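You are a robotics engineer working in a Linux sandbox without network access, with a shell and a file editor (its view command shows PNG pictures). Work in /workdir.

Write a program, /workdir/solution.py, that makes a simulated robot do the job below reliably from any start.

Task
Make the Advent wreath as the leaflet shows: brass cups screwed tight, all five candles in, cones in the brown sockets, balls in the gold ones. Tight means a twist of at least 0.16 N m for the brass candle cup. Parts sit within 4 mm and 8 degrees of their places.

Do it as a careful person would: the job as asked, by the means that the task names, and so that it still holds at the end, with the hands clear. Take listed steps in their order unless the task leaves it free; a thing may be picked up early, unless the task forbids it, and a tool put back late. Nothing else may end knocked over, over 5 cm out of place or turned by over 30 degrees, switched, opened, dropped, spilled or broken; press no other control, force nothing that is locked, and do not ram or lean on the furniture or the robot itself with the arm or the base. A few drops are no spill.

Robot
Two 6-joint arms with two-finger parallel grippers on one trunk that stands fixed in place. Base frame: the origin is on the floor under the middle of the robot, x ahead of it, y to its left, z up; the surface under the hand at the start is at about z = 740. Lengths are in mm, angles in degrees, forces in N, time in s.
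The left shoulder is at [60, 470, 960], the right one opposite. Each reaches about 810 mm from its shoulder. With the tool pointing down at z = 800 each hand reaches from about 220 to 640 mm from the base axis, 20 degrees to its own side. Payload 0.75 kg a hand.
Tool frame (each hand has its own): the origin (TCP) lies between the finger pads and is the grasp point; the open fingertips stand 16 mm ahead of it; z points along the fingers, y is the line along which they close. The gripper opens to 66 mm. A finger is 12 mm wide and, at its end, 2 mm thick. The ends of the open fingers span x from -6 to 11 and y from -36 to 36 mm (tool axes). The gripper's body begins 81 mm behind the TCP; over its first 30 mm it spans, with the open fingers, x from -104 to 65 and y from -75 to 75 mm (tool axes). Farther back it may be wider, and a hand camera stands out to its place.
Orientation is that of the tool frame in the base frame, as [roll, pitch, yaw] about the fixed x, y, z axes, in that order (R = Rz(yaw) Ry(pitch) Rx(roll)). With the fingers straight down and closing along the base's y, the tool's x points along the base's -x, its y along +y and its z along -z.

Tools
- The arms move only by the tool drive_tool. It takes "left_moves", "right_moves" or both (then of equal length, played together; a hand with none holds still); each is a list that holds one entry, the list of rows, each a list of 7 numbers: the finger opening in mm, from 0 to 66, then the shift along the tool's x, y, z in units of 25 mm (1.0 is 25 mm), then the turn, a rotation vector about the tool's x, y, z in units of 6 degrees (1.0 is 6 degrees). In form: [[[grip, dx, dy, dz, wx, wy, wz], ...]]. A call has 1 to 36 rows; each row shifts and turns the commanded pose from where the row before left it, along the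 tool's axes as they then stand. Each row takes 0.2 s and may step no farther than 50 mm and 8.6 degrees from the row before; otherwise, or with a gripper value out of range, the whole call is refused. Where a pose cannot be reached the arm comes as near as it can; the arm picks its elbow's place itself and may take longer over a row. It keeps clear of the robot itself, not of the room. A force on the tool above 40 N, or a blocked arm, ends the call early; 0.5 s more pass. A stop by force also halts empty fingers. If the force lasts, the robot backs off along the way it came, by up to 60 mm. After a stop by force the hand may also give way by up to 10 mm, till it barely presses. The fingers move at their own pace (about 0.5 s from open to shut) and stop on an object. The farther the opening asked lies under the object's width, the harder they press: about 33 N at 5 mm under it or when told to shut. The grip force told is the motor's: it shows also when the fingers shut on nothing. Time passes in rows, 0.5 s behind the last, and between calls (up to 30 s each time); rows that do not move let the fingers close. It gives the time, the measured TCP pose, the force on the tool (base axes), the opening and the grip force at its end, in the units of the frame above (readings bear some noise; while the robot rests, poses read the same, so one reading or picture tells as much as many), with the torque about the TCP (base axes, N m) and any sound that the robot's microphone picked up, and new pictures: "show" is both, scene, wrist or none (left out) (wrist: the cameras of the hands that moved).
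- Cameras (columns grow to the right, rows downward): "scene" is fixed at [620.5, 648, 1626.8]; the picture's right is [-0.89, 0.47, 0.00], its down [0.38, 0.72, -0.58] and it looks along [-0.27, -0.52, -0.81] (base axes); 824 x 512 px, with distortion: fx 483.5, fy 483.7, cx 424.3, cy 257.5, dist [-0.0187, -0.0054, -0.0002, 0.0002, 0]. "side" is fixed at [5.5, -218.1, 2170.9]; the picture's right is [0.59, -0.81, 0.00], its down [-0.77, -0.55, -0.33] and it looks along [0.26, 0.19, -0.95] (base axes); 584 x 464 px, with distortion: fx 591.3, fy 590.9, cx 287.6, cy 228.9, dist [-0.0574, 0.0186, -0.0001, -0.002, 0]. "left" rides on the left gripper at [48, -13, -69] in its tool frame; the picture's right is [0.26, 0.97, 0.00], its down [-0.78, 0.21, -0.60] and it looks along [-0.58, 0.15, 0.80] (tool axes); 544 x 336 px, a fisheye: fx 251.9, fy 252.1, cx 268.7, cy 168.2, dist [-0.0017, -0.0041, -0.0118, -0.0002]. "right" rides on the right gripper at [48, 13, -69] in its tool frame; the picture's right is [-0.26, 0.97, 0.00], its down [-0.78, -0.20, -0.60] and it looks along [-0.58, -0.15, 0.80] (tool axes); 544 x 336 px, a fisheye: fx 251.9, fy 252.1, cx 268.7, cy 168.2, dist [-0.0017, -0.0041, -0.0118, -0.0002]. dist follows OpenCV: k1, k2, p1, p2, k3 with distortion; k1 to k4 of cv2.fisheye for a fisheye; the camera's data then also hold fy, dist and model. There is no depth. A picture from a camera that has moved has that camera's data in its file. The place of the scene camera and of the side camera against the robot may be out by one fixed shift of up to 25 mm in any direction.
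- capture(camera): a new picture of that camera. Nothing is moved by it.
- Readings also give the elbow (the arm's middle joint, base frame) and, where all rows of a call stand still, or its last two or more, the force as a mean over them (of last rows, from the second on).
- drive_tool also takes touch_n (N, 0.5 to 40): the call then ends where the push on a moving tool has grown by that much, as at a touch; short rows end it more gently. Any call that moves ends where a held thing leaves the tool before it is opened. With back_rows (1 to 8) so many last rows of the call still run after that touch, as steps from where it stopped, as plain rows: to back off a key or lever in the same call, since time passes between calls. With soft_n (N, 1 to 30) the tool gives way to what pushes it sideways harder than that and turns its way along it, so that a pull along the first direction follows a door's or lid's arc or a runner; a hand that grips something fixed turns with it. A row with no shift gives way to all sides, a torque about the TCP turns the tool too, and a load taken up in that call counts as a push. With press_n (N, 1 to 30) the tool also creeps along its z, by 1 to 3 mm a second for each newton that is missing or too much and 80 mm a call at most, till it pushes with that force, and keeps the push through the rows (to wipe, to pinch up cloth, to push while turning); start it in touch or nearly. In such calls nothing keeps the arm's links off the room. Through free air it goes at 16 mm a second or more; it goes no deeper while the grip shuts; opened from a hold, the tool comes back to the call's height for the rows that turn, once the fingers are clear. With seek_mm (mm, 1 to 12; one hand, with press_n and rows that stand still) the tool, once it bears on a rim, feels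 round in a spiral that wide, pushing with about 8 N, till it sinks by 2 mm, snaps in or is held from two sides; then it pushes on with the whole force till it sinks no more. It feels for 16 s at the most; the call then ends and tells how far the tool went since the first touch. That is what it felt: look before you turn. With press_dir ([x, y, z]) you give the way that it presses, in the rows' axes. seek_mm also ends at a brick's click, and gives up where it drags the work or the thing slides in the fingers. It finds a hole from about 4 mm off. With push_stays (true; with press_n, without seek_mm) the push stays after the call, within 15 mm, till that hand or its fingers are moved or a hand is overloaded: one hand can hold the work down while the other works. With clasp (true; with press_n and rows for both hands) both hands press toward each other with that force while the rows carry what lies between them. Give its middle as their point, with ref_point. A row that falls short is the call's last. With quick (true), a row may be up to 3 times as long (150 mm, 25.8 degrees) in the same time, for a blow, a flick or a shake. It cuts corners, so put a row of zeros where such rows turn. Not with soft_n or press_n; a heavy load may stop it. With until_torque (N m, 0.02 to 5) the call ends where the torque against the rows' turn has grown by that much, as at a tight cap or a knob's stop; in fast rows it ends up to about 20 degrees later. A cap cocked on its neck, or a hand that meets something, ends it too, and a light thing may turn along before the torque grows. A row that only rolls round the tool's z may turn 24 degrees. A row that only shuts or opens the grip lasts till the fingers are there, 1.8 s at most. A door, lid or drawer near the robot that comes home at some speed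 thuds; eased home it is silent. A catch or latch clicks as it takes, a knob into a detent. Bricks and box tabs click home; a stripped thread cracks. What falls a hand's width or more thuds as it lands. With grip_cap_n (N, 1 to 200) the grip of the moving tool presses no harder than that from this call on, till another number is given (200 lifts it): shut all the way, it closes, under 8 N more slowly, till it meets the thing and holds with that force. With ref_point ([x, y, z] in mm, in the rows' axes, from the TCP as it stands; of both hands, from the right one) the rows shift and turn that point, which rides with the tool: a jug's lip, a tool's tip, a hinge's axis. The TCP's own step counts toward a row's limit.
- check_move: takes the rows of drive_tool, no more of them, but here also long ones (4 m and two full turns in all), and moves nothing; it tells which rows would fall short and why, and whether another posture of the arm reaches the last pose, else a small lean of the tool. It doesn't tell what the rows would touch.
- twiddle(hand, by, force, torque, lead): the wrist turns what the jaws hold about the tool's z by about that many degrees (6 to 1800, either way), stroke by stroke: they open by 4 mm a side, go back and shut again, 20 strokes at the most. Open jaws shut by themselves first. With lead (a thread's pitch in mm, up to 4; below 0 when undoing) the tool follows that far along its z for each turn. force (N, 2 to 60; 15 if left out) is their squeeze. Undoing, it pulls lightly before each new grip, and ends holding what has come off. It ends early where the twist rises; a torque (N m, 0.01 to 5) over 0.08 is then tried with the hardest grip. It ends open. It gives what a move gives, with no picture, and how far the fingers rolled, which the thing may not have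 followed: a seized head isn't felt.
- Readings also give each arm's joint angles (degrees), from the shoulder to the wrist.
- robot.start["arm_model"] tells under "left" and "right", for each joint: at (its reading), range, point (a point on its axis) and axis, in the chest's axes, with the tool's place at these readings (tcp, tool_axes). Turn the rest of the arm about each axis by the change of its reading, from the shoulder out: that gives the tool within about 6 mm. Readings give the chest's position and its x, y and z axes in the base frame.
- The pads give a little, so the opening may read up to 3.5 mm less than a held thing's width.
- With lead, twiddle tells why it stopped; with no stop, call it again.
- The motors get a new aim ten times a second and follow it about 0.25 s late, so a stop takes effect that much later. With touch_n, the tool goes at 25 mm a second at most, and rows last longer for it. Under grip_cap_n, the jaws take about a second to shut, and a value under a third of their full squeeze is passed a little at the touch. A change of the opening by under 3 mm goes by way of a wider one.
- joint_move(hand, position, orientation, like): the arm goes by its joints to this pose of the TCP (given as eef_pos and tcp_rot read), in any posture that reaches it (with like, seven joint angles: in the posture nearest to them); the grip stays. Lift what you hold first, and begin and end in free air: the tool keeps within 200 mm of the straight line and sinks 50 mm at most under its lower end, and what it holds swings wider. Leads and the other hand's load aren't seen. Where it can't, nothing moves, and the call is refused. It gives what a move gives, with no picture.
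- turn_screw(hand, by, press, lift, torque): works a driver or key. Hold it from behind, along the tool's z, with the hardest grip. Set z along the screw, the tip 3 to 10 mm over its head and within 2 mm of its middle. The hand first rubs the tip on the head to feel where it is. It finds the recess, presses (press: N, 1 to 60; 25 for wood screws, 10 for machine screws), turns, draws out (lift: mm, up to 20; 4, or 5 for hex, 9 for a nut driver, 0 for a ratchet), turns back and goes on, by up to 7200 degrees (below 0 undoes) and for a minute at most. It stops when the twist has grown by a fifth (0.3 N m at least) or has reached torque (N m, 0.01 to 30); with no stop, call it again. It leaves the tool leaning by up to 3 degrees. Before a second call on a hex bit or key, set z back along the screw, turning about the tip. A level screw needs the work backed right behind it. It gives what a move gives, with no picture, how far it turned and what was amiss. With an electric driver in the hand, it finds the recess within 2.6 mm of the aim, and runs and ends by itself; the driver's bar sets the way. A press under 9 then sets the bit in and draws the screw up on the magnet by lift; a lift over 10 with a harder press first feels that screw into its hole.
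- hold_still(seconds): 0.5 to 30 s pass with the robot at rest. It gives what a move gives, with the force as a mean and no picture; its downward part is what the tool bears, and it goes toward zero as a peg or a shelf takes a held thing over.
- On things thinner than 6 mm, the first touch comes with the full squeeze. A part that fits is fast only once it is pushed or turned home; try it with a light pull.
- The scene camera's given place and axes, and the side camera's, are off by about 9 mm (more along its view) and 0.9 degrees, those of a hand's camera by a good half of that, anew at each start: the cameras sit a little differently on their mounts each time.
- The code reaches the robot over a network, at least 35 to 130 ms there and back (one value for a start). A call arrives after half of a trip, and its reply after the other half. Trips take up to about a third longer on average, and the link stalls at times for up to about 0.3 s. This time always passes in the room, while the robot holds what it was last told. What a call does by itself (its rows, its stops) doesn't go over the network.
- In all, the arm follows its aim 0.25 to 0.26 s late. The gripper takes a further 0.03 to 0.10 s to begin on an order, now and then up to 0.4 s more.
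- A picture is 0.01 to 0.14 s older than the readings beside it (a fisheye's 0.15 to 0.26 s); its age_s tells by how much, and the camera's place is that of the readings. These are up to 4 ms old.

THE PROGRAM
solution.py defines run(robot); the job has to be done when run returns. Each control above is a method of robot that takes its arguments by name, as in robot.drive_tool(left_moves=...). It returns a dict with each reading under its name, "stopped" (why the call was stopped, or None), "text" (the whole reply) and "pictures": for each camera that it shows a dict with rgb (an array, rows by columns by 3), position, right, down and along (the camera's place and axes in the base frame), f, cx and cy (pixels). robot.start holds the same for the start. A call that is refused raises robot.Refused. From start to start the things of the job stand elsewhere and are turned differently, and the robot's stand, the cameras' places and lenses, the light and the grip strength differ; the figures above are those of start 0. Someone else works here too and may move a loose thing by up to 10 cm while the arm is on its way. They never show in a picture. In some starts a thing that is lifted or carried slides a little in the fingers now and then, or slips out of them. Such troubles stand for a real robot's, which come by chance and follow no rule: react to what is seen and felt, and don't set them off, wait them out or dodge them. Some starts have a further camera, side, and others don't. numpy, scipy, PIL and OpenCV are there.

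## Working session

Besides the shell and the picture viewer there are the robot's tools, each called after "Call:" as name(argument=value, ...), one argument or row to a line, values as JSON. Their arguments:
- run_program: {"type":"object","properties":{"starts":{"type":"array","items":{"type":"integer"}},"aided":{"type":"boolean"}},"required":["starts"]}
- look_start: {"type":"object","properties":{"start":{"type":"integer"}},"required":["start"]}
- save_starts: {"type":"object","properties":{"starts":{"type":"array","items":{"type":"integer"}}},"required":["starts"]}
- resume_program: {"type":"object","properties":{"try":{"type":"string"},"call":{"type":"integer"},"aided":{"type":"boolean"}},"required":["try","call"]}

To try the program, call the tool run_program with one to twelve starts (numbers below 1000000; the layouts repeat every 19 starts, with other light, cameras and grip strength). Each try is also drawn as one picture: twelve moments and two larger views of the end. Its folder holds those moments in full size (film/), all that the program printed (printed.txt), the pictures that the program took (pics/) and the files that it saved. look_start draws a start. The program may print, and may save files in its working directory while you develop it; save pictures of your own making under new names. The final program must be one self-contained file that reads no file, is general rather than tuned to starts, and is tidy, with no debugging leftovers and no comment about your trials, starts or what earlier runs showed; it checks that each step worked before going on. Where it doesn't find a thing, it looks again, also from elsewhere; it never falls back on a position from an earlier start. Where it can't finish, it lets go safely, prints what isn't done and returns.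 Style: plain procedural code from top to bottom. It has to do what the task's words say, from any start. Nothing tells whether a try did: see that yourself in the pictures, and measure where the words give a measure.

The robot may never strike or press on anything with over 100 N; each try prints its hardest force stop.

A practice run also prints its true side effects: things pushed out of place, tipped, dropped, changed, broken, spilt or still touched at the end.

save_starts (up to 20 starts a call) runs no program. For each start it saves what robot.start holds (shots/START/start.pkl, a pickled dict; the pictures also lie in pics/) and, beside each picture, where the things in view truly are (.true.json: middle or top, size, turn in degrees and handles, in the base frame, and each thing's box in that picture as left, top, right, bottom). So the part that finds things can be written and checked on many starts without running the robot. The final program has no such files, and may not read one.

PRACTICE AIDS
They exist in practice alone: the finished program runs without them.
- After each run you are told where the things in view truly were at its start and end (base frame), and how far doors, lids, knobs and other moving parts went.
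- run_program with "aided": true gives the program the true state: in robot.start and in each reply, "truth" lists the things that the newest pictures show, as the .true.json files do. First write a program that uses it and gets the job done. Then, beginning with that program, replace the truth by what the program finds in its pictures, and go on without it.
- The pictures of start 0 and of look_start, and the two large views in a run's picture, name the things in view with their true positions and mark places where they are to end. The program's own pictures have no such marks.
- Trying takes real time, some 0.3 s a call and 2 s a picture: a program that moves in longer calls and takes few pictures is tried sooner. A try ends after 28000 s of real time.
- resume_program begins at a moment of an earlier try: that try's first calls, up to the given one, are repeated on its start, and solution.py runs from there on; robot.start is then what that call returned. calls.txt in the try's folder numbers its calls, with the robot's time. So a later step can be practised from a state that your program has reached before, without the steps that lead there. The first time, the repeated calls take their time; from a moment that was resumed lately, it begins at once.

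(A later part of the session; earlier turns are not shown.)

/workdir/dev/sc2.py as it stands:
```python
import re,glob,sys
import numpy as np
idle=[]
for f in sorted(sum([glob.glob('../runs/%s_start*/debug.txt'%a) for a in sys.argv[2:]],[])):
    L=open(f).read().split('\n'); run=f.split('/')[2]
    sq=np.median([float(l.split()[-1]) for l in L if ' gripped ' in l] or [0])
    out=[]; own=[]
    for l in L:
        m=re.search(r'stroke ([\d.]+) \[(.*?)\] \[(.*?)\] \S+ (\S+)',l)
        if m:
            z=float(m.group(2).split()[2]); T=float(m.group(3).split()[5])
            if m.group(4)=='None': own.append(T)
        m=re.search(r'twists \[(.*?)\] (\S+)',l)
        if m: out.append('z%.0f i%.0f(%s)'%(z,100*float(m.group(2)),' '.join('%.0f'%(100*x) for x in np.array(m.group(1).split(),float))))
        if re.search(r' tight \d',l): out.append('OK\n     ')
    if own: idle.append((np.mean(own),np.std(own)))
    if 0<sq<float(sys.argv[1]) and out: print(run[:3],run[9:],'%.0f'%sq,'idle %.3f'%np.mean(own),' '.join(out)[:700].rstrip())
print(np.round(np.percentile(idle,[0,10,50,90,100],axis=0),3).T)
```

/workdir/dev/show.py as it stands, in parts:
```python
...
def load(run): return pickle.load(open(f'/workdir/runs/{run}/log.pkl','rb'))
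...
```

Call:
run_program(
  starts=[325,136,161,151,144,146,142,324,310,150],
  aided=true,
)

```text
start 325: the program ran to its end; ended at 1090 s after 813 calls; force stops 0; side effects: none; picture: runs/031_start325/film.png
truly, at the start (base frame, mm): fir wreath ring middle [426.0, -64.0, 759.0], turned -91.0 degrees; red candle middle [503.0, -277.0, 821.0], turned -85.0 degrees; pine cone pick middle [404.0, 160.0, 775.0], turned -141.0 degrees; gold ball pick middle [427.0, 407.0, 774.0], turned -91.0 degrees; red candle middle [508.0, -333.0, 821.0], turned -85.0 degrees; pine cone pick middle [536.0, 272.0, 775.0], turned -176.0 degrees; gold ball pick middle [571.0, 153.0, 773.0], turned 131.0 degrees; red candle middle [513.0, -389.0, 821.0], turned -85.0 degrees; pine cone pick middle [593.0, 298.0, 775.0], turned 10.0 degrees; gold ball pick middle [304.0, 212.0, 773.0], turned -105.0 degrees; red candle middle [518.0, -445.0, 821.0], turned -85.0 degrees; pine cone pick middle [506.0, 349.0, 775.0], turned 179.0 degrees; gold ball pick middle [491.0, 162.0, 774.0], turned -74.0 degrees; white pillar candle middle [667.0, -452.0, 790.0], turned -30.0 degrees; brass candle cup middle [342.0, -311.0, 758.0], turned -165.0 degrees; brass candle cup middle [356.0, -524.0, 758.0], turned 45.0 degrees
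truly, at the end (base frame, mm): fir wreath ring middle [432.0, -62.0, 759.0], turned -74.0 degrees; red candle middle [503.0, -277.0, 821.0], turned -85.0 degrees; pine cone pick middle [404.0, 160.0, 775.0], turned -141.0 degrees; gold ball pick middle [427.0, 407.0, 774.0], turned -91.0 degrees; red candle middle [508.0, -333.0, 821.0], turned -85.0 degrees; pine cone pick middle [536.0, 272.0, 775.0], turned -176.0 degrees; gold ball pick middle [571.0, 153.0, 773.0], turned 131.0 degrees; red candle middle [513.0, -389.0, 821.0], turned -85.0 degrees; pine cone pick middle [593.0, 298.0, 775.0], turned 10.0 degrees; gold ball pick middle [304.0, 212.0, 773.0], turned -105.0 degrees; red candle middle [518.0, -445.0, 821.0], turned -85.0 degrees; pine cone pick middle [506.0, 349.0, 775.0], turned 179.0 degrees; gold ball pick middle [491.0, 162.0, 774.0], turned -74.0 degrees; white pillar candle middle [667.0, -452.0, 790.0], turned -30.0 degrees; brass candle cup middle [492.0, 45.0, 780.0], turned -73.0 degrees; brass candle cup middle [539.0, -121.0, 780.0], turned 48.0 degrees
Not done: pillar candle in the dish (1 missing)
Not done: cones in the brown sockets (4 missing)
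Not done: balls in the gold sockets (4 missing)
Not done: red candles in the cups (4 missing)

start 136: the program ran to its end; ended at 854 s after 613 calls; force stops 0; side effects: none; picture: runs/031_start136/film.png
truly, at the start (base frame, mm): fir wreath ring middle [426.0, -67.0, 759.0], turned -91.0 degrees; red candle middle [522.0, -272.0, 821.0], turned -88.0 degrees; pine cone pick middle [655.0, 313.0, 775.0], turned -60.0 degrees; gold ball pick middle [568.0, 160.0, 774.0], turned -44.0 degrees; red candle middle [524.0, -328.0, 821.0], turned -88.0 degrees; pine cone pick middle [464.0, 143.0, 775.0], turned 12.0 degrees; gold ball pick middle [293.0, 160.0, 773.0], turned -133.0 degrees; red candle middle [525.0, -384.0, 821.0], turned -88.0 degrees; pine cone pick middle [295.0, 450.0, 775.0], turned -17.0 degrees; gold ball pick middle [682.0, 238.0, 774.0], turned 5.0 degrees; red candle middle [527.0, -440.0, 821.0], turned -88.0 degrees; pine cone pick middle [578.0, 302.0, 775.0], turned -41.0 degrees; gold ball pick middle [275.0, 385.0, 774.0], turned 180.0 degrees; white pillar candle middle [610.0, -386.0, 790.0], turned 49.0 degrees; brass candle cup middle [347.0, -437.0, 758.0], turned -7.0 degrees; brass candle cup middle [417.0, -362.0, 758.0], turned -137.0 degrees
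truly, at the end (base frame, mm): fir wreath ring middle [431.0, -62.0, 759.0], turned -75.0 degrees; red candle middle [522.0, -272.0, 821.0], turned -88.0 degrees; pine cone pick middle [655.0, 313.0, 775.0], turned -60.0 degrees; gold ball pick middle [568.0, 160.0, 774.0], turned -44.0 degrees; red candle middle [524.0, -328.0, 821.0], turned -88.0 degrees; pine cone pick middle [464.0, 143.0, 775.0], turned 12.0 degrees; gold ball pick middle [293.0, 160.0, 773.0], turned -133.0 degrees; red candle middle [525.0, -384.0, 821.0], turned -88.0 degrees; pine cone pick middle [295.0, 450.0, 775.0], turned -17.0 degrees; gold ball pick middle [682.0, 238.0, 774.0], turned 5.0 degrees; red candle middle [527.0, -440.0, 821.0], turned -88.0 degrees; pine cone pick middle [578.0, 302.0, 775.0], turned -41.0 degrees; gold ball pick middle [275.0, 385.0, 774.0], turned 180.0 degrees; white pillar candle middle [610.0, -386.0, 790.0], turned 49.0 degrees; brass candle cup middle [536.0, -123.0, 780.0], turned -175.0 degrees; brass candle cup middle [325.0, -1.0, 780.0], turned -131.0 degrees
Trouble: a cup is not where it was thought to be
Not done: pillar candle in the dish (1 missing)
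Not done: cones in the brown sockets (4 missing)
Not done: balls in the gold sockets (4 missing)
Not done: red candles in the cups (4 missing)

start 161: the program ran to its end; ended at 865 s after 610 calls; force stops 0; side effects: none; picture: runs/031_start161/film.png
truly, at the start (base frame, mm): fir wreath ring middle [398.0, -10.0, 759.0], turned -91.0 degrees; red candle middle [459.0, -242.0, 821.0], turned -94.0 degrees; pine cone pick middle [494.0, 189.0, 775.0], turned -68.0 degrees; gold ball pick middle [278.0, 249.0, 774.0], turned 14.0 degrees; red candle middle [455.0, -298.0, 821.0], turned -94.0 degrees; pine cone pick middle [257.0, 398.0, 775.0], turned -135.0 degrees; gold ball pick middle [427.0, 213.0, 773.0], turned 60.0 degrees; red candle middle [451.0, -354.0, 821.0], turned -94.0 degrees; pine cone pick middle [338.0, 232.0, 775.0], turned 34.0 degrees; gold ball pick middle [462.0, 416.0, 774.0], turned -97.0 degrees; red candle middle [448.0, -410.0, 821.0], turned -94.0 degrees; pine cone pick middle [599.0, 395.0, 775.0], turned 31.0 degrees; gold ball pick middle [496.0, 303.0, 774.0], turned 116.0 degrees; white pillar candle middle [223.0, -459.0, 790.0], turned 106.0 degrees; brass candle cup middle [367.0, -366.0, 758.0], turned 120.0 degrees; brass candle cup middle [331.0, -510.0, 758.0], turned -84.0 degrees
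truly, at the end (base frame, mm): fir wreath ring middle [395.0, -10.0, 759.0], turned -94.0 degrees; red candle middle [459.0, -242.0, 821.0], turned -94.0 degrees; pine cone pick middle [494.0, 189.0, 775.0], turned -68.0 degrees; gold ball pick middle [278.0, 249.0, 774.0], turned 14.0 degrees; red candle middle [455.0, -298.0, 821.0], turned -94.0 degrees; pine cone pick middle [257.0, 398.0, 775.0], turned -135.0 degrees; gold ball pick middle [427.0, 213.0, 773.0], turned 60.0 degrees; red candle middle [451.0, -354.0, 821.0], turned -94.0 degrees; pine cone pick middle [338.0, 232.0, 775.0], turned 34.0 degrees; gold ball pick middle [462.0, 416.0, 774.0], turned -97.0 degrees; red candle middle [448.0, -410.0, 821.0], turned -94.0 degrees; pine cone pick middle [599.0, 395.0, 775.0], turned 31.0 degrees; gold ball pick middle [496.0, 303.0, 774.0], turned 116.0 degrees; white pillar candle middle [223.0, -459.0, 790.0], turned 106.0 degrees; brass candle cup middle [316.0, 83.0, 780.0], turned -88.0 degrees; brass candle cup middle [488.0, 69.0, 780.0], turned -118.0 degrees
Not done: pillar candle in the dish (1 missing)
Not done: cones in the brown sockets (4 missing)
Not done: balls in the gold sockets (4 missing)
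Not done: red candles in the cups (4 missing)

start 151: the program ran to its end; ended at 932 s after 716 calls; force stops 0; side effects: none; picture: runs/031_start151/film.png
truly, at the start (base frame, mm): fir wreath ring middle [417.0, -66.0, 759.0], turned -92.0 degrees; red candle middle [525.0, -286.0, 821.0], turned -93.0 degrees; pine cone pick middle [292.0, 159.0, 775.0], turned -174.0 degrees; gold ball pick middle [421.0, 166.0, 774.0], turned -22.0 degrees; red candle middle [522.0, -342.0, 821.0], turned -93.0 degrees; pine cone pick middle [547.0, 409.0, 775.0], turned -99.0 degrees; gold ball pick middle [269.0, 418.0, 773.0], turned 81.0 degrees; red candle middle [519.0, -398.0, 821.0], turned -93.0 degrees; pine cone pick middle [486.0, 423.0, 775.0], turned -19.0 degrees; gold ball pick middle [613.0, 357.0, 774.0], turned -59.0 degrees; red candle middle [515.0, -454.0, 821.0], turned -93.0 degrees; pine cone pick middle [648.0, 231.0, 775.0], turned -62.0 degrees; gold ball pick middle [494.0, 173.0, 774.0], turned 93.0 degrees; white pillar candle middle [439.0, -413.0, 790.0], turned 99.0 degrees; brass candle cup middle [399.0, -496.0, 758.0], turned -72.0 degrees; brass candle cup middle [429.0, -273.0, 758.0], turned 81.0 degrees
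truly, at the end (base frame, mm): fir wreath ring middle [421.0, -65.0, 759.0], turned -76.0 degrees; red candle middle [525.0, -286.0, 821.0], turned -93.0 degrees; pine cone pick middle [292.0, 159.0, 775.0], turned -174.0 degrees; gold ball pick middle [421.0, 166.0, 774.0], turned -22.0 degrees; red candle middle [522.0, -342.0, 821.0], turned -93.0 degrees; pine cone pick middle [547.0, 409.0, 775.0], turned -99.0 degrees; gold ball pick middle [269.0, 418.0, 773.0], turned 81.0 degrees; red candle middle [519.0, -398.0, 821.0], turned -93.0 degrees; pine cone pick middle [486.0, 423.0, 775.0], turned -19.0 degrees; gold ball pick middle [613.0, 357.0, 774.0], turned -59.0 degrees; red candle middle [515.0, -454.0, 821.0], turned -93.0 degrees; pine cone pick middle [648.0, 231.0, 775.0], turned -62.0 degrees; gold ball pick middle [494.0, 173.0, 774.0], turned 93.0 degrees; white pillar candle middle [439.0, -413.0, 790.0], turned 99.0 degrees; brass candle cup middle [484.0, 39.0, 780.0], turned -12.0 degrees; brass candle cup middle [316.0, -2.0, 780.0], turned 110.0 degrees
Not done: pillar candle in the dish (1 missing)
Not done: cones in the brown sockets (4 missing)
Not done: balls in the gold sockets (4 missing)
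Not done: red candles in the cups (4 missing)

start 144: the program ran to its end; ended at 794 s after 529 calls; force stops 0; side effects: none; picture: runs/031_start144/film.png
truly, at the start (base frame, mm): fir wreath ring middle [364.0, -113.0, 759.0], turned -88.0 degrees; red candle middle [472.0, -328.0, 821.0], turned -89.0 degrees; pine cone pick middle [200.0, 88.0, 775.0], turned -107.0 degrees; gold ball pick middle [352.0, 100.0, 774.0], turned -136.0 degrees; red candle middle [473.0, -384.0, 821.0], turned -89.0 degrees; pine cone pick middle [340.0, 371.0, 775.0], turned 152.0 degrees; gold ball pick middle [578.0, 292.0, 773.0], turned -11.0 degrees; red candle middle [474.0, -440.0, 821.0], turned -89.0 degrees; pine cone pick middle [372.0, 300.0, 775.0], turned 102.0 degrees; gold ball pick middle [502.0, 325.0, 774.0], turned -88.0 degrees; red candle middle [476.0, -496.0, 821.0], turned -89.0 degrees; pine cone pick middle [451.0, 261.0, 781.0], turned -89.0 degrees; gold ball pick middle [553.0, 174.0, 774.0], turned -24.0 degrees; white pillar candle middle [371.0, -494.0, 790.0], turned -132.0 degrees; brass candle cup middle [592.0, -481.0, 758.0], turned 70.0 degrees; brass candle cup middle [291.0, -359.0, 758.0], turned -87.0 degrees
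truly, at the end (base frame, mm): fir wreath ring middle [358.0, -110.0, 759.0], turned -88.0 degrees; red candle middle [472.0, -328.0, 821.0], turned -89.0 degrees; pine cone pick middle [200.0, 88.0, 775.0], turned -107.0 degrees; gold ball pick middle [352.0, 100.0, 774.0], turned -136.0 degrees; red candle middle [473.0, -384.0, 821.0], turned -89.0 degrees; pine cone pick middle [340.0, 371.0, 775.0], turned 152.0 degrees; gold ball pick middle [578.0, 292.0, 773.0], turned -11.0 degrees; red candle middle [474.0, -440.0, 821.0], turned -89.0 degrees; pine cone pick middle [372.0, 300.0, 775.0], turned 102.0 degrees; gold ball pick middle [502.0, 325.0, 774.0], turned -88.0 degrees; red candle middle [476.0, -496.0, 821.0], turned -89.0 degrees; pine cone pick middle [451.0, 261.0, 781.0], turned -89.0 degrees; gold ball pick middle [553.0, 174.0, 774.0], turned -24.0 degrees; white pillar candle middle [371.0, -494.0, 790.0], turned -132.0 degrees; brass candle cup middle [269.0, -26.0, 780.0], turned 142.0 degrees; brass candle cup middle [446.0, -194.0, 780.0], turned -103.0 degrees
Trouble: a cup is not where it was thought to be
Not done: pillar candle in the dish (1 missing)
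Not done: cones in the brown sockets (4 missing)
Not done: balls in the gold sockets (4 missing)
Not done: red candles in the cups (4 missing)

start 146: the program ran to its end; ended at 889 s after 595 calls; force stops 0; side effects: none; picture: runs/031_start146/film.png
truly, at the start (base frame, mm): fir wreath ring middle [386.0, -63.0, 759.0], turned -92.0 degrees; red candle middle [526.0, -273.0, 821.0], turned -81.0 degrees; pine cone pick middle [288.0, 158.0, 775.0], turned -29.0 degrees; gold ball pick middle [386.0, 418.0, 774.0], turned 90.0 degrees; red candle middle [535.0, -329.0, 821.0], turned -81.0 degrees; pine cone pick middle [575.0, 423.0, 775.0], turned -137.0 degrees; gold ball pick middle [571.0, 264.0, 773.0], turned 87.0 degrees; red candle middle [543.0, -384.0, 821.0], turned -81.0 degrees; pine cone pick middle [579.0, 197.0, 775.0], turned -130.0 degrees; gold ball pick middle [467.0, 427.0, 774.0], turned -29.0 degrees; red candle middle [551.0, -439.0, 821.0], turned -81.0 degrees; pine cone pick middle [449.0, 148.0, 775.0], turned -10.0 degrees; gold ball pick middle [348.0, 149.0, 774.0], turned 93.0 degrees; white pillar candle middle [332.0, -401.0, 790.0], turned 76.0 degrees; brass candle cup middle [309.0, -589.0, 758.0], turned -29.0 degrees; brass candle cup middle [412.0, -393.0, 758.0], turned 88.0 degrees
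truly, at the end (base frame, mm): fir wreath ring middle [391.0, -59.0, 759.0], turned -85.0 degrees; red candle middle [526.0, -273.0, 821.0], turned -81.0 degrees; pine cone pick middle [288.0, 158.0, 775.0], turned -29.0 degrees; gold ball pick middle [386.0, 418.0, 774.0], turned 90.0 degrees; red candle middle [535.0, -329.0, 821.0], turned -81.0 degrees; pine cone pick middle [575.0, 423.0, 775.0], turned -137.0 degrees; gold ball pick middle [571.0, 264.0, 773.0], turned 87.0 degrees; red candle middle [543.0, -384.0, 821.0], turned -81.0 degrees; pine cone pick middle [579.0, 197.0, 775.0], turned -130.0 degrees; gold ball pick middle [467.0, 427.0, 774.0], turned -29.0 degrees; red candle middle [551.0, -439.0, 821.0], turned -81.0 degrees; pine cone pick middle [449.0, 148.0, 775.0], turned -10.0 degrees; gold ball pick middle [348.0, 149.0, 774.0], turned 93.0 degrees; white pillar candle middle [332.0, -401.0, 790.0], turned 76.0 degrees; brass candle cup middle [312.0, -152.0, 780.0], turned 55.0 degrees; brass candle cup middle [298.0, 20.0, 780.0], turned 165.0 degrees
Trouble: a cup is not where it was thought to be
Not done: pillar candle in the dish (1 missing)
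Not done: cones in the brown sockets (4 missing)
Not done: balls in the gold sockets (4 missing)
Not done: red candles in the cups (4 missing)

start 142: the program ran to its end; ended at 857 s after 627 calls; force stops 0; side effects: none; picture: runs/031_start142/film.png
truly, at the start (base frame, mm): fir wreath ring middle [398.0, -10.0, 759.0], turned -91.0 degrees; red candle middle [459.0, -242.0, 821.0], turned -94.0 degrees; pine cone pick middle [494.0, 189.0, 775.0], turned -68.0 degrees; gold ball pick middle [278.0, 249.0, 774.0], turned 14.0 degrees; red candle middle [455.0, -298.0, 821.0], turned -94.0 degrees; pine cone pick middle [257.0, 398.0, 775.0], turned -135.0 degrees; gold ball pick middle [427.0, 213.0, 773.0], turned 60.0 degrees; red candle middle [451.0, -354.0, 821.0], turned -94.0 degrees; pine cone pick middle [338.0, 232.0, 775.0], turned 34.0 degrees; gold ball pick middle [462.0, 416.0, 774.0], turned -97.0 degrees; red candle middle [448.0, -410.0, 821.0], turned -94.0 degrees; pine cone pick middle [599.0, 395.0, 775.0], turned 31.0 degrees; gold ball pick middle [496.0, 303.0, 774.0], turned 116.0 degrees; white pillar candle middle [223.0, -459.0, 790.0], turned 106.0 degrees; brass candle cup middle [367.0, -366.0, 758.0], turned 120.0 degrees; brass candle cup middle [331.0, -510.0, 758.0], turned -84.0 degrees
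truly, at the end (base frame, mm): fir wreath ring middle [394.0, -8.0, 759.0], turned -95.0 degrees; red candle middle [459.0, -242.0, 821.0], turned -94.0 degrees; pine cone pick middle [494.0, 189.0, 775.0], turned -68.0 degrees; gold ball pick middle [278.0, 249.0, 774.0], turned 14.0 degrees; red candle middle [455.0, -298.0, 821.0], turned -94.0 degrees; pine cone pick middle [257.0, 398.0, 775.0], turned -135.0 degrees; gold ball pick middle [427.0, 213.0, 773.0], turned 60.0 degrees; red candle middle [451.0, -354.0, 821.0], turned -94.0 degrees; pine cone pick middle [338.0, 232.0, 775.0], turned 34.0 degrees; gold ball pick middle [462.0, 416.0, 774.0], turned -97.0 degrees; red candle middle [448.0, -410.0, 821.0], turned -94.0 degrees; pine cone pick middle [599.0, 395.0, 775.0], turned 31.0 degrees; gold ball pick middle [496.0, 303.0, 774.0], turned 116.0 degrees; white pillar candle middle [223.0, -459.0, 790.0], turned 106.0 degrees; brass candle cup middle [315.0, 86.0, 780.0], turned -77.0 degrees; brass candle cup middle [487.0, 71.0, 780.0], turned -116.0 degrees
Trouble: a cup is not where it was thought to be
Not done: pillar candle in the dish (1 missing)
Not done: cones in the brown sockets (4 missing)
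Not done: balls in the gold sockets (4 missing)
Not done: red candles in the cups (4 missing)

start 324: the program ran to its end; ended at 798 s after 578 calls; force stops 0; side effects: none; picture: runs/031_start324/film.png
truly, at the start (base frame, mm): fir wreath ring middle [373.0, -17.0, 759.0], turned -90.0 degrees; red candle middle [514.0, -253.0, 821.0], turned -86.0 degrees; pine cone pick middle [456.0, 272.0, 775.0], turned -110.0 degrees; gold ball pick middle [258.0, 209.0, 774.0], turned -5.0 degrees; red candle middle [517.0, -309.0, 821.0], turned -86.0 degrees; pine cone pick middle [572.0, 394.0, 775.0], turned -78.0 degrees; gold ball pick middle [362.0, 184.0, 773.0], turned 106.0 degrees; red candle middle [521.0, -365.0, 821.0], turned -86.0 degrees; pine cone pick middle [587.0, 319.0, 775.0], turned -31.0 degrees; gold ball pick middle [234.0, 465.0, 774.0], turned 49.0 degrees; red candle middle [524.0, -421.0, 821.0], turned -86.0 degrees; pine cone pick middle [356.0, 427.0, 775.0], turned 16.0 degrees; gold ball pick middle [483.0, 196.0, 774.0], turned -138.0 degrees; white pillar candle middle [389.0, -481.0, 790.0], turned -91.0 degrees; brass candle cup middle [239.0, -235.0, 758.0], turned -5.0 degrees; brass candle cup middle [344.0, -350.0, 758.0], turned -170.0 degrees
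truly, at the end (base frame, mm): fir wreath ring middle [375.0, -20.0, 759.0], turned -87.0 degrees; red candle middle [514.0, -253.0, 821.0], turned -86.0 degrees; pine cone pick middle [456.0, 272.0, 775.0], turned -110.0 degrees; gold ball pick middle [258.0, 209.0, 774.0], turned -5.0 degrees; red candle middle [517.0, -309.0, 821.0], turned -86.0 degrees; pine cone pick middle [572.0, 394.0, 775.0], turned -78.0 degrees; gold ball pick middle [362.0, 184.0, 773.0], turned 106.0 degrees; red candle middle [521.0, -365.0, 821.0], turned -86.0 degrees; pine cone pick middle [587.0, 319.0, 775.0], turned -31.0 degrees; gold ball pick middle [234.0, 465.0, 774.0], turned 49.0 degrees; red candle middle [524.0, -421.0, 821.0], turned -86.0 degrees; pine cone pick middle [356.0, 427.0, 775.0], turned 16.0 degrees; gold ball pick middle [483.0, 196.0, 774.0], turned -138.0 degrees; white pillar candle middle [389.0, -481.0, 790.0], turned -91.0 degrees; brass candle cup middle [284.0, 61.0, 780.0], turned -83.0 degrees; brass candle cup middle [466.0, -102.0, 780.0], turned -108.0 degrees
Not done: pillar candle in the dish (1 missing)
Not done: cones in the brown sockets (4 missing)
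Not done: balls in the gold sockets (4 missing)
Not done: red candles in the cups (4 missing)

start 310: the program ran to its end; ended at 1120 s after 772 calls; force stops 0; side effects: none; picture: runs/031_start310/film.png
truly, at the start (base frame, mm): fir wreath ring middle [352.0, -9.0, 759.0], turned -89.0 degrees; red candle middle [492.0, -261.0, 821.0], turned -98.0 degrees; pine cone pick middle [257.0, 513.0, 775.0], turned -157.0 degrees; gold ball pick middle [477.0, 511.0, 774.0], turned 92.0 degrees; red candle middle [484.0, -316.0, 821.0], turned -98.0 degrees; pine cone pick middle [344.0, 485.0, 775.0], turned 147.0 degrees; gold ball pick middle [292.0, 230.0, 773.0], turned -171.0 degrees; red candle middle [476.0, -372.0, 821.0], turned -98.0 degrees; pine cone pick middle [444.0, 186.0, 775.0], turned -91.0 degrees; gold ball pick middle [383.0, 194.0, 774.0], turned 31.0 degrees; red candle middle [469.0, -427.0, 821.0], turned -98.0 degrees; pine cone pick middle [597.0, 417.0, 775.0], turned 33.0 degrees; gold ball pick middle [481.0, 288.0, 774.0], turned -8.0 degrees; white pillar candle middle [366.0, -406.0, 790.0], turned -65.0 degrees; brass candle cup middle [393.0, -275.0, 758.0], turned -172.0 degrees; brass candle cup middle [216.0, -405.0, 758.0], turned -160.0 degrees
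truly, at the end (base frame, mm): fir wreath ring middle [362.0, -7.0, 759.0], turned -86.0 degrees; red candle middle [492.0, -261.0, 821.0], turned -98.0 degrees; pine cone pick middle [257.0, 513.0, 775.0], turned -157.0 degrees; gold ball pick middle [477.0, 511.0, 774.0], turned 92.0 degrees; red candle middle [484.0, -316.0, 821.0], turned -98.0 degrees; pine cone pick middle [344.0, 485.0, 775.0], turned 147.0 degrees; gold ball pick middle [292.0, 230.0, 773.0], turned -171.0 degrees; red candle middle [476.0, -372.0, 821.0], turned -98.0 degrees; pine cone pick middle [444.0, 186.0, 775.0], turned -91.0 degrees; gold ball pick middle [383.0, 194.0, 774.0], turned 31.0 degrees; red candle middle [469.0, -427.0, 821.0], turned -98.0 degrees; pine cone pick middle [597.0, 417.0, 775.0], turned 33.0 degrees; gold ball pick middle [481.0, 288.0, 774.0], turned -8.0 degrees; white pillar candle middle [366.0, -406.0, 790.0], turned -65.0 degrees; brass candle cup middle [454.0, -87.0, 780.0], turned -149.0 degrees; brass candle cup middle [443.0, 85.0, 780.0], turned -151.0 degrees
Trouble: a part slipped out of the right hand
Trouble: a part slipped out of the right hand
Trouble: a part slipped out of the left hand
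Trouble: a part slipped out of the left hand
Not done: pillar candle in the dish (1 missing)
Not done: cones in the brown sockets (4 missing)
Not done: balls in the gold sockets (4 missing)
Not done: red candles in the cups (4 missing)

start 150: the program ran to its end; ended at 811 s after 584 calls; force stops 0; side effects: none; picture: runs/031_start150/film.png
truly, at the start (base frame, mm): fir wreath ring middle [439.0, -51.0, 759.0], turned -91.0 degrees; red candle middle [525.0, -271.0, 821.0], turned -90.0 degrees; pine cone pick middle [484.0, 210.0, 775.0], turned -121.0 degrees; gold ball pick middle [224.0, 193.0, 774.0], turned 97.0 degrees; red candle middle [525.0, -327.0, 821.0], turned -90.0 degrees; pine cone pick middle [402.0, 173.0, 775.0], turned -23.0 degrees; gold ball pick middle [662.0, 300.0, 773.0], turned 78.0 degrees; red candle middle [525.0, -383.0, 821.0], turned -90.0 degrees; pine cone pick middle [580.0, 168.0, 775.0], turned 95.0 degrees; gold ball pick middle [396.0, 409.0, 774.0], turned 47.0 degrees; red candle middle [525.0, -439.0, 821.0], turned -90.0 degrees; pine cone pick middle [330.0, 451.0, 775.0], turned 107.0 degrees; gold ball pick middle [586.0, 246.0, 774.0], turned -122.0 degrees; white pillar candle middle [402.0, -498.0, 790.0], turned -7.0 degrees; brass candle cup middle [355.0, -272.0, 758.0], turned 70.0 degrees; brass candle cup middle [281.0, -308.0, 758.0], turned -143.0 degrees
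truly, at the end (base frame, mm): fir wreath ring middle [441.0, -51.0, 759.0], turned -79.0 degrees; red candle middle [525.0, -271.0, 821.0], turned -90.0 degrees; pine cone pick middle [484.0, 210.0, 775.0], turned -121.0 degrees; gold ball pick middle [224.0, 193.0, 774.0], turned 97.0 degrees; red candle middle [525.0, -327.0, 821.0], turned -90.0 degrees; pine cone pick middle [402.0, 173.0, 775.0], turned -23.0 degrees; gold ball pick middle [662.0, 300.0, 773.0], turned 78.0 degrees; red candle middle [525.0, -383.0, 821.0], turned -90.0 degrees; pine cone pick middle [580.0, 168.0, 775.0], turned 95.0 degrees; gold ball pick middle [396.0, 409.0, 774.0], turned 47.0 degrees; red candle middle [525.0, -439.0, 821.0], turned -90.0 degrees; pine cone pick middle [330.0, 451.0, 775.0], turned 107.0 degrees; gold ball pick middle [586.0, 246.0, 774.0], turned -122.0 degrees; white pillar candle middle [402.0, -498.0, 790.0], turned -7.0 degrees; brass candle cup middle [372.0, -152.0, 780.0], turned 78.0 degrees; brass candle cup middle [510.0, 49.0, 780.0], turned 132.0 degrees
Not done: pillar candle in the dish (1 missing)
Not done: cones in the brown sockets (4 missing)
Not done: balls in the gold sockets (4 missing)
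Not done: red candles in the cups (4 missing)
```

```bash
cd /workdir/dev; python3 sc2.py 40 031; grep -h "collar" ../runs/031*/debug.txt | sed -E 's/ +/ /g; s/^c[0-9]+ t[0-9]+ collar //' | awk -F'[][]' '{split($4,a," "); print "["$2"]",a[3],$5}' | paste - - - ; grep -c CRASH ../runs/031*/debug.txt | grep -v ':0'
```

```text
031 136 21 idle 0.102 z39 i10(9 19 18 22 28 25) OK
      z34 i9(15 13 17 18 29 24) OK
      z32 i10(11 9 17 19 24 27) OK
      z31 i11(17 21 25 26) OK
031 142 22 idle 0.093 z35 i9(16 18 23 25 24) OK
      z38 i9(13 22 23 12 14 31 28) OK
      z32 i10(17 12 15 16 26 26 26) OK
      z35 i10(14 17 17 19 24 19 23 25) OK
031 144 21 idle 0.086 z33 i9(19 22 26 24) OK
      z35 i8(24 25 26) OK
      z31 i10(17 14 17 20 20 25 30) OK
      z38 i10(18 24 27 29) OK
031 146 21 idle 0.109 z39 i10(14 16 18 19 20 26 26) OK
      z37 i11(16 17 23 30) OK
      z32 i11(14 18 20 22 27 29) OK
      z30 i10(19 6 12 17 21 19 26 30) OK
031 150 26 idle 0.089 z38 i10(19 25 26) OK
      z28 i9(9 24 27 24) OK
      z36 i10(19 20 22 25 26) OK
      z33 i10(14 19 18 25 25 27) OK
031 151 20 idle 0.109 z38 i9(18 26 24 24) OK
      z33 i11(17 23 23 20 22 22 18 20) OK
      z32 i10(21 21 16 17 14 14 16 18) z36 i10(25 19 17 17 16 18 17 13) OK
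      z31 i12(8 13 14 16 13 11 5 4) z33 i10(27 28 21) OK
031 161 21 idle 0.107 z35 i10(14 17 14 14 8 23 11 25) z32 i10(21 23 22 26) OK
      z34 i11(16 15 25 18 26) OK
      z36 i10(17 21 24 21 26) OK
      z36 i12(16 20 26 19 24) OK
031 310 33 idle 0.088 z36 i10(19 20 22 21 20 23 28) OK
      z30 i9(18 20 26 26) OK
      z28 i9(16 23 22 29) OK
      z28 i10(19 28 28) OK
031 324 22 idle 0.079 z37 i8(13 21 18 20 26 21 20 17) OK
      z37 i10(12 11 20 23 27) OK
      z32 i8(17 14 23 23 28) OK
      z32 i9(11 18 20 24 18 25 29) OK
031 325 20 idle 0.081 z43 i8(23 11 14 8 14 15 12 22) z32 i10(16 15 5 1 17 21 26 22) OK
      z37 i8(9 14 19 15 32 21 32) OK
      z32 i10(12 18 24 22 20 26 31) OK
      z38 i9(18 24 14 9 13 23 28 25) OK
[[0.079 0.081 0.091 0.109 0.109]
 [0.018 0.022 0.025 0.03  0.031]]
[0.12 0.52 3.41] 783.32  38.60 	[ 0.21 -0.52 2.49] 782.73  38.90 	[0.71 0.35 1.77] 783.43  39.00 
[-0.13 -0.97 0.8 ] 782.58  38.60 	[ 0.44 -0.07 3.12] 783.21  38.90 	[0.85 0.91 1.7 ] 783.43  39.00 
[0.7 1.45 5.78] 785.92  38.70 	[0.4 0.76 3.8 ] 784.07  39.00 	[-0.01 -0.58 3.38] 783.32  38.60 
[-0.99 0.52 3.71] 783.95  38.90 	[-0.06 -0.02 2.99] 783.18  39.40 	[0.84 0.33 6.1 ] 785.32  39.20 
[1.21 2.11 4.74] 784.99  39.40 	[0.08 0.22 2.34] 782.16  39.00 	[0.87 0.38 7.53] 786.39  38.80 
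[-0.31 -1. 4.94] 783.54  39.40 	[ 0.11 -0.29 3.25] 783.57  38.80 	[-0.53 -0.19 5.49] 785.78  38.70 
[0.6 0.19 3.65] 783.62  38.80 	[1.47 1.95 2.72] 784.25  39.10 	[-0.3 -0.36 1.43] 781.91  38.80 
[ 0.19 -0.4 3.89] 784.23  38.90 	[ 0.31 -0.28 3.67] 783.71  39.00 	[-0.52 -0.55 4.98] 784.15  39.00 
[-0.46 -0.77 4.67] 784.27  39.20 	[-0.46 -0.08 2.54] 781.6  39.00 	[ 0.05 -0.11 2.28] 782.53  39.20 
[ 0.03 -0.23 2.71] 782.6  38.90 	[-0.15 0.33 3.11] 784.84  39.20 	[-0.34 -0.3 4.05] 783.85  38.90 
[-0.23 0.15 2.46] 782.67  38.70 	[-0.63 0.19 2.47] 782.09  39.30 	[-0.29 -0.64 2.57] 782.3  38.80 
[-0.07 -0.67 5.19] 784.14  38.70 	[-0.37 -0.6 3.17] 782.84  39.20 	[ 0.92 -0.13 0.4 ] 781.3  39.40 
[0.44 0.9 6.6 ] 786.57  39.20 	[1.66 1.93 4.45] 784.55  38.90 	[ 0.82 -0.34 4.38] 784.03  38.60 
[-1.23 -0.38 4.7 ] 784.44  38.60 		
```

```bash
cd /workdir/dev; cat > sc3.py <<'EOF'
import re,glob,sys,pickle
import numpy as np
np.set_printoptions(precision=1,suppress=True,linewidth=200)
for d in sorted(glob.glob('../runs/%s*'%sys.argv[1])):
    raw={}
    f=open(d+'/raw.pkl','rb')
    while True:
        try: r=pickle.load(f); raw[r[0]]=r
        except EOFError: break
    L=open(d+'/debug.txt').read().split('\n'); ring=None; pend=None
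    for l in L:
        m=re.search(r'right ring \[n\d+ s\S+ p\[(.*?)\].*\[(.*?)\]$',l)
        if m:
            new=np.r_[np.array(m.group(1).split(),float)[:2],float(m.group(2).split()[2])]
            if pend: print(pend,'ring',new-ring); pend=None
            ring=new
        m=re.search(r'^c(\d+) .*twists \[(.*?)\]',l)
        if m:
            if pend: print(pend)
            c=int(m.group(1)); T=np.array(m.group(2).split(),float); R=[raw[k][3] for k in range(c-len(T)+1,c+1)]
            F=np.array([r['right_ft_force'] for r in R]); W=np.array([r['right_grip_width'] for r in R]); q=np.array([r['right_joint angles'][6] for r in R])
            pend='%s T(%s) Fz %.1f..%.1f mean %.1f W %.1f-%.1f dq %.1f'%(d[-3:],' '.join('%.0f'%(100*t) for t in T),F[:2,2].mean(),F[-2:,2].mean(),F[:,2].mean(),W.min(),W.max(),(q[-1]-q[0])/(len(q)-1))
EOF
python3 sc3.py 031
```

```text
136 T(9 19 18 22 28 25) Fz 3.1..2.8 mean 2.8 W 38.6-38.6 dq 2.5 ring [-1.   2.6 -1.2]
136 T(15 13 17 18 29 24) Fz 9.4..8.7 mean 9.4 W 38.9-39.3 dq 2.5 ring [-1.6 -3.3 -0.2]
136 T(11 9 17 19 24 27) Fz 6.0..4.4 mean 5.0 W 38.8-39.1 dq 2.4 ring [0.4 0.3 0.1]
136 T(17 21 25 26) Fz 3.4..3.4 mean 3.4 W 38.6-38.6 dq 2.4 ring [-1.4 -0.1  0. ]
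142 T(16 18 23 25 24) Fz 9.2..9.6 mean 8.9 W 38.9-38.9 dq 2.4 ring [ 0.6 -1.7 -0.6]
142 T(13 22 23 12 14 31 28) Fz 7.8..4.3 mean 6.1 W 38.4-39.0 dq 2.4 ring [-0.4  0.1 -0.5]
142 T(17 12 15 16 26 26 26) Fz 3.4..2.5 mean 3.4 W 38.6-38.7 dq 2.4 ring [-1.7 -1.6  0.3]
142 T(14 17 17 19 24 19 23 25) Fz 5.2..6.6 mean 5.8 W 39.0-39.1 dq 2.5 ring [-0.3 -0.1 -0.2]
144 T(19 22 26 24) Fz 7.1..4.7 mean 5.9 W 38.6-38.7 dq 2.3 ring [-0.9  0.1 -0.1]
144 T(24 25 26) Fz 7.9..8.5 mean 8.4 W 38.8-38.9 dq 2.8 ring [-2.6 -1.2 -1.1]
144 T(17 14 17 20 20 25 30) Fz 4.5..4.3 mean 5.1 W 39.4-39.4 dq 2.5 ring [-1.3  2.8  0.5]
144 T(18 24 27 29) Fz 5.7..5.6 mean 5.6 W 39.2-39.5 dq 2.5 ring [-0.6  0.9  0.2]
146 T(14 16 18 19 20 26 26) Fz 3.9..4.8 mean 4.7 W 38.6-39.4 dq 2.5 ring [-1.3  2.3 -1. ]
146 T(16 17 23 30) Fz 11.3..8.8 mean 10.1 W 39.0-39.0 dq 2.2 ring [-1.3 -1.  -0.3]
146 T(14 18 20 22 27 29) Fz 6.8..4.7 mean 5.6 W 38.8-38.8 dq 2.4 ring [-0.8  0.3  0.1]
146 T(19 6 12 17 21 19 26 30) Fz 6.0..4.5 mean 4.2 W 39.0-39.4 dq 2.5 ring [0.2 0.3 0.3]
150 T(19 25 26) Fz 6.8..6.8 mean 7.0 W 38.8-38.8 dq 2.3 ring [-0.9 -0.1 -0.8]
150 T(9 24 27 24) Fz 4.3..2.4 mean 3.4 W 38.8-38.8 dq 2.3 ring [-0.6 -0.6 -0.7]
150 T(19 20 22 25 26) Fz 7.3..6.0 mean 6.6 W 38.8-38.8 dq 2.6 ring [-1.  -0.4  0.2]
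150 T(14 19 18 25 25 27) Fz 7.5..5.5 mean 6.1 W 39.1-39.1 dq 2.5 ring [-0.4 -0.8  0.2]
151 T(18 26 24 24) Fz 3.4..4.5 mean 3.9 W 38.8-38.8 dq 2.5 ring [-0.6  0.4 -0.9]
151 T(17 23 23 20 22 22 18 20) Fz 6.3..4.2 mean 5.6 W 38.5-39.1 dq 2.6 ring [-1.  -1.7 -0.1]
151 T(21 21 16 17 14 14 16 18) Fz 3.2..2.8 mean 3.0 W 38.8-39.4 dq 2.4
151 T(25 19 17 17 16 18 17 13) Fz 3.0..2.9 mean 2.7 W 38.7-39.2 dq 2.6 ring [-1.8 -0.6 -1.2]
151 T(8 13 14 16 13 11 5 4) Fz 3.9..0.9 mean 2.4 W 39.0-39.4 dq 2.6
151 T(27 28 21) Fz 6.0..6.3 mean 6.0 W 38.9-39.0 dq 2.4 ring [-2.8 -0.2 -0.8]
161 T(14 17 14 14 8 23 11 25) Fz 7.5..5.1 mean 5.3 W 38.8-39.4 dq 2.5
161 T(21 23 22 26) Fz 8.0..7.8 mean 7.9 W 38.9-39.3 dq 2.5 ring [-0.2 -0.3 -0.1]
161 T(16 15 25 18 26) Fz 2.9..5.3 mean 3.7 W 39.2-39.2 dq 2.3 ring [-0.8 -1.6 -0.7]
161 T(17 21 24 21 26) Fz 6.4..4.2 mean 4.9 W 38.9-38.9 dq 2.5 ring [-1.5 -1.3 -0.1]
161 T(16 20 26 19 24) Fz 8.4..6.9 mean 7.4 W 38.7-38.7 dq 2.5 ring [-0.3 -0.9 -0.2]
310 T(19 20 22 21 20 23 28) Fz 0.3..0.6 mean 0.1 W 27.4-27.4 dq 2.5 ring [ 1.1  0.  -1. ]
310 T(18 20 26 26) Fz -1.7..-2.9 mean -2.3 W 27.1-27.1 dq 2.3 ring [-0.3  0.3  0. ]
310 T(16 23 22 29) Fz -5.0..-5.2 mean -5.1 W 27.1-27.1 dq 2.5 ring [ 0.9 -1.9 -0.2]
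310 T(19 28 28) Fz -3.0..-3.9 mean -3.4 W 27.2-27.2 dq 2.3 ring [0.7 0.7 0.2]
324 T(13 21 18 20 26 21 20 17) Fz 8.0..5.1 mean 6.2 W 39.0-39.3 dq 2.5 ring [-1.8 -2.6 -0.3]
324 T(12 11 20 23 27) Fz 5.3..6.1 mean 5.8 W 38.8-38.8 dq 2.4 ring [-1.1 -1.7 -0.9]
324 T(17 14 23 23 28) Fz 4.2..5.2 mean 4.6 W 38.7-38.7 dq 2.4 ring [-2.4 -0.7  0.5]
324 T(11 18 20 24 18 25 29) Fz 2.4..3.7 mean 2.9 W 38.7-39.1 dq 2.4 ring [-2.  -2.4 -0.5]
325 T(23 11 14 8 14 15 12 22) Fz 4.6..3.8 mean 4.5 W 37.6-39.4 dq 2.5
325 T(16 15 5 1 17 21 26 22) Fz 2.4..3.3 mean 3.7 W 38.8-39.4 dq 2.5 ring [ 2.7  3.  -4.7]
325 T(9 14 19 15 32 21 32) Fz 7.3..7.4 mean 7.6 W 38.8-39.1 dq 2.4 ring [ 0.4  1.2 -0.5]
325 T(12 18 24 22 20 26 31) Fz 4.5..2.9 mean 3.3 W 38.6-38.6 dq 2.5 ring [ 0.3 -1.9 -0.2]
325 T(18 24 14 9 13 23 28 25) Fz 4.5..4.0 mean 4.7 W 38.6-38.7 dq 2.5 ring [-1.8  0.1 -0.6]
```

```bash
cd /workdir; cp -r dev dev_bak_1230; cd dev; python3 final.py; wc /workdir/solution.py; grep -n -i -E "debug|open\(|truth" /workdir/solution.py
```

```text
unused globals []
2210 lines; longest 126
  2209  13976 103418 /workdir/solution.py
```

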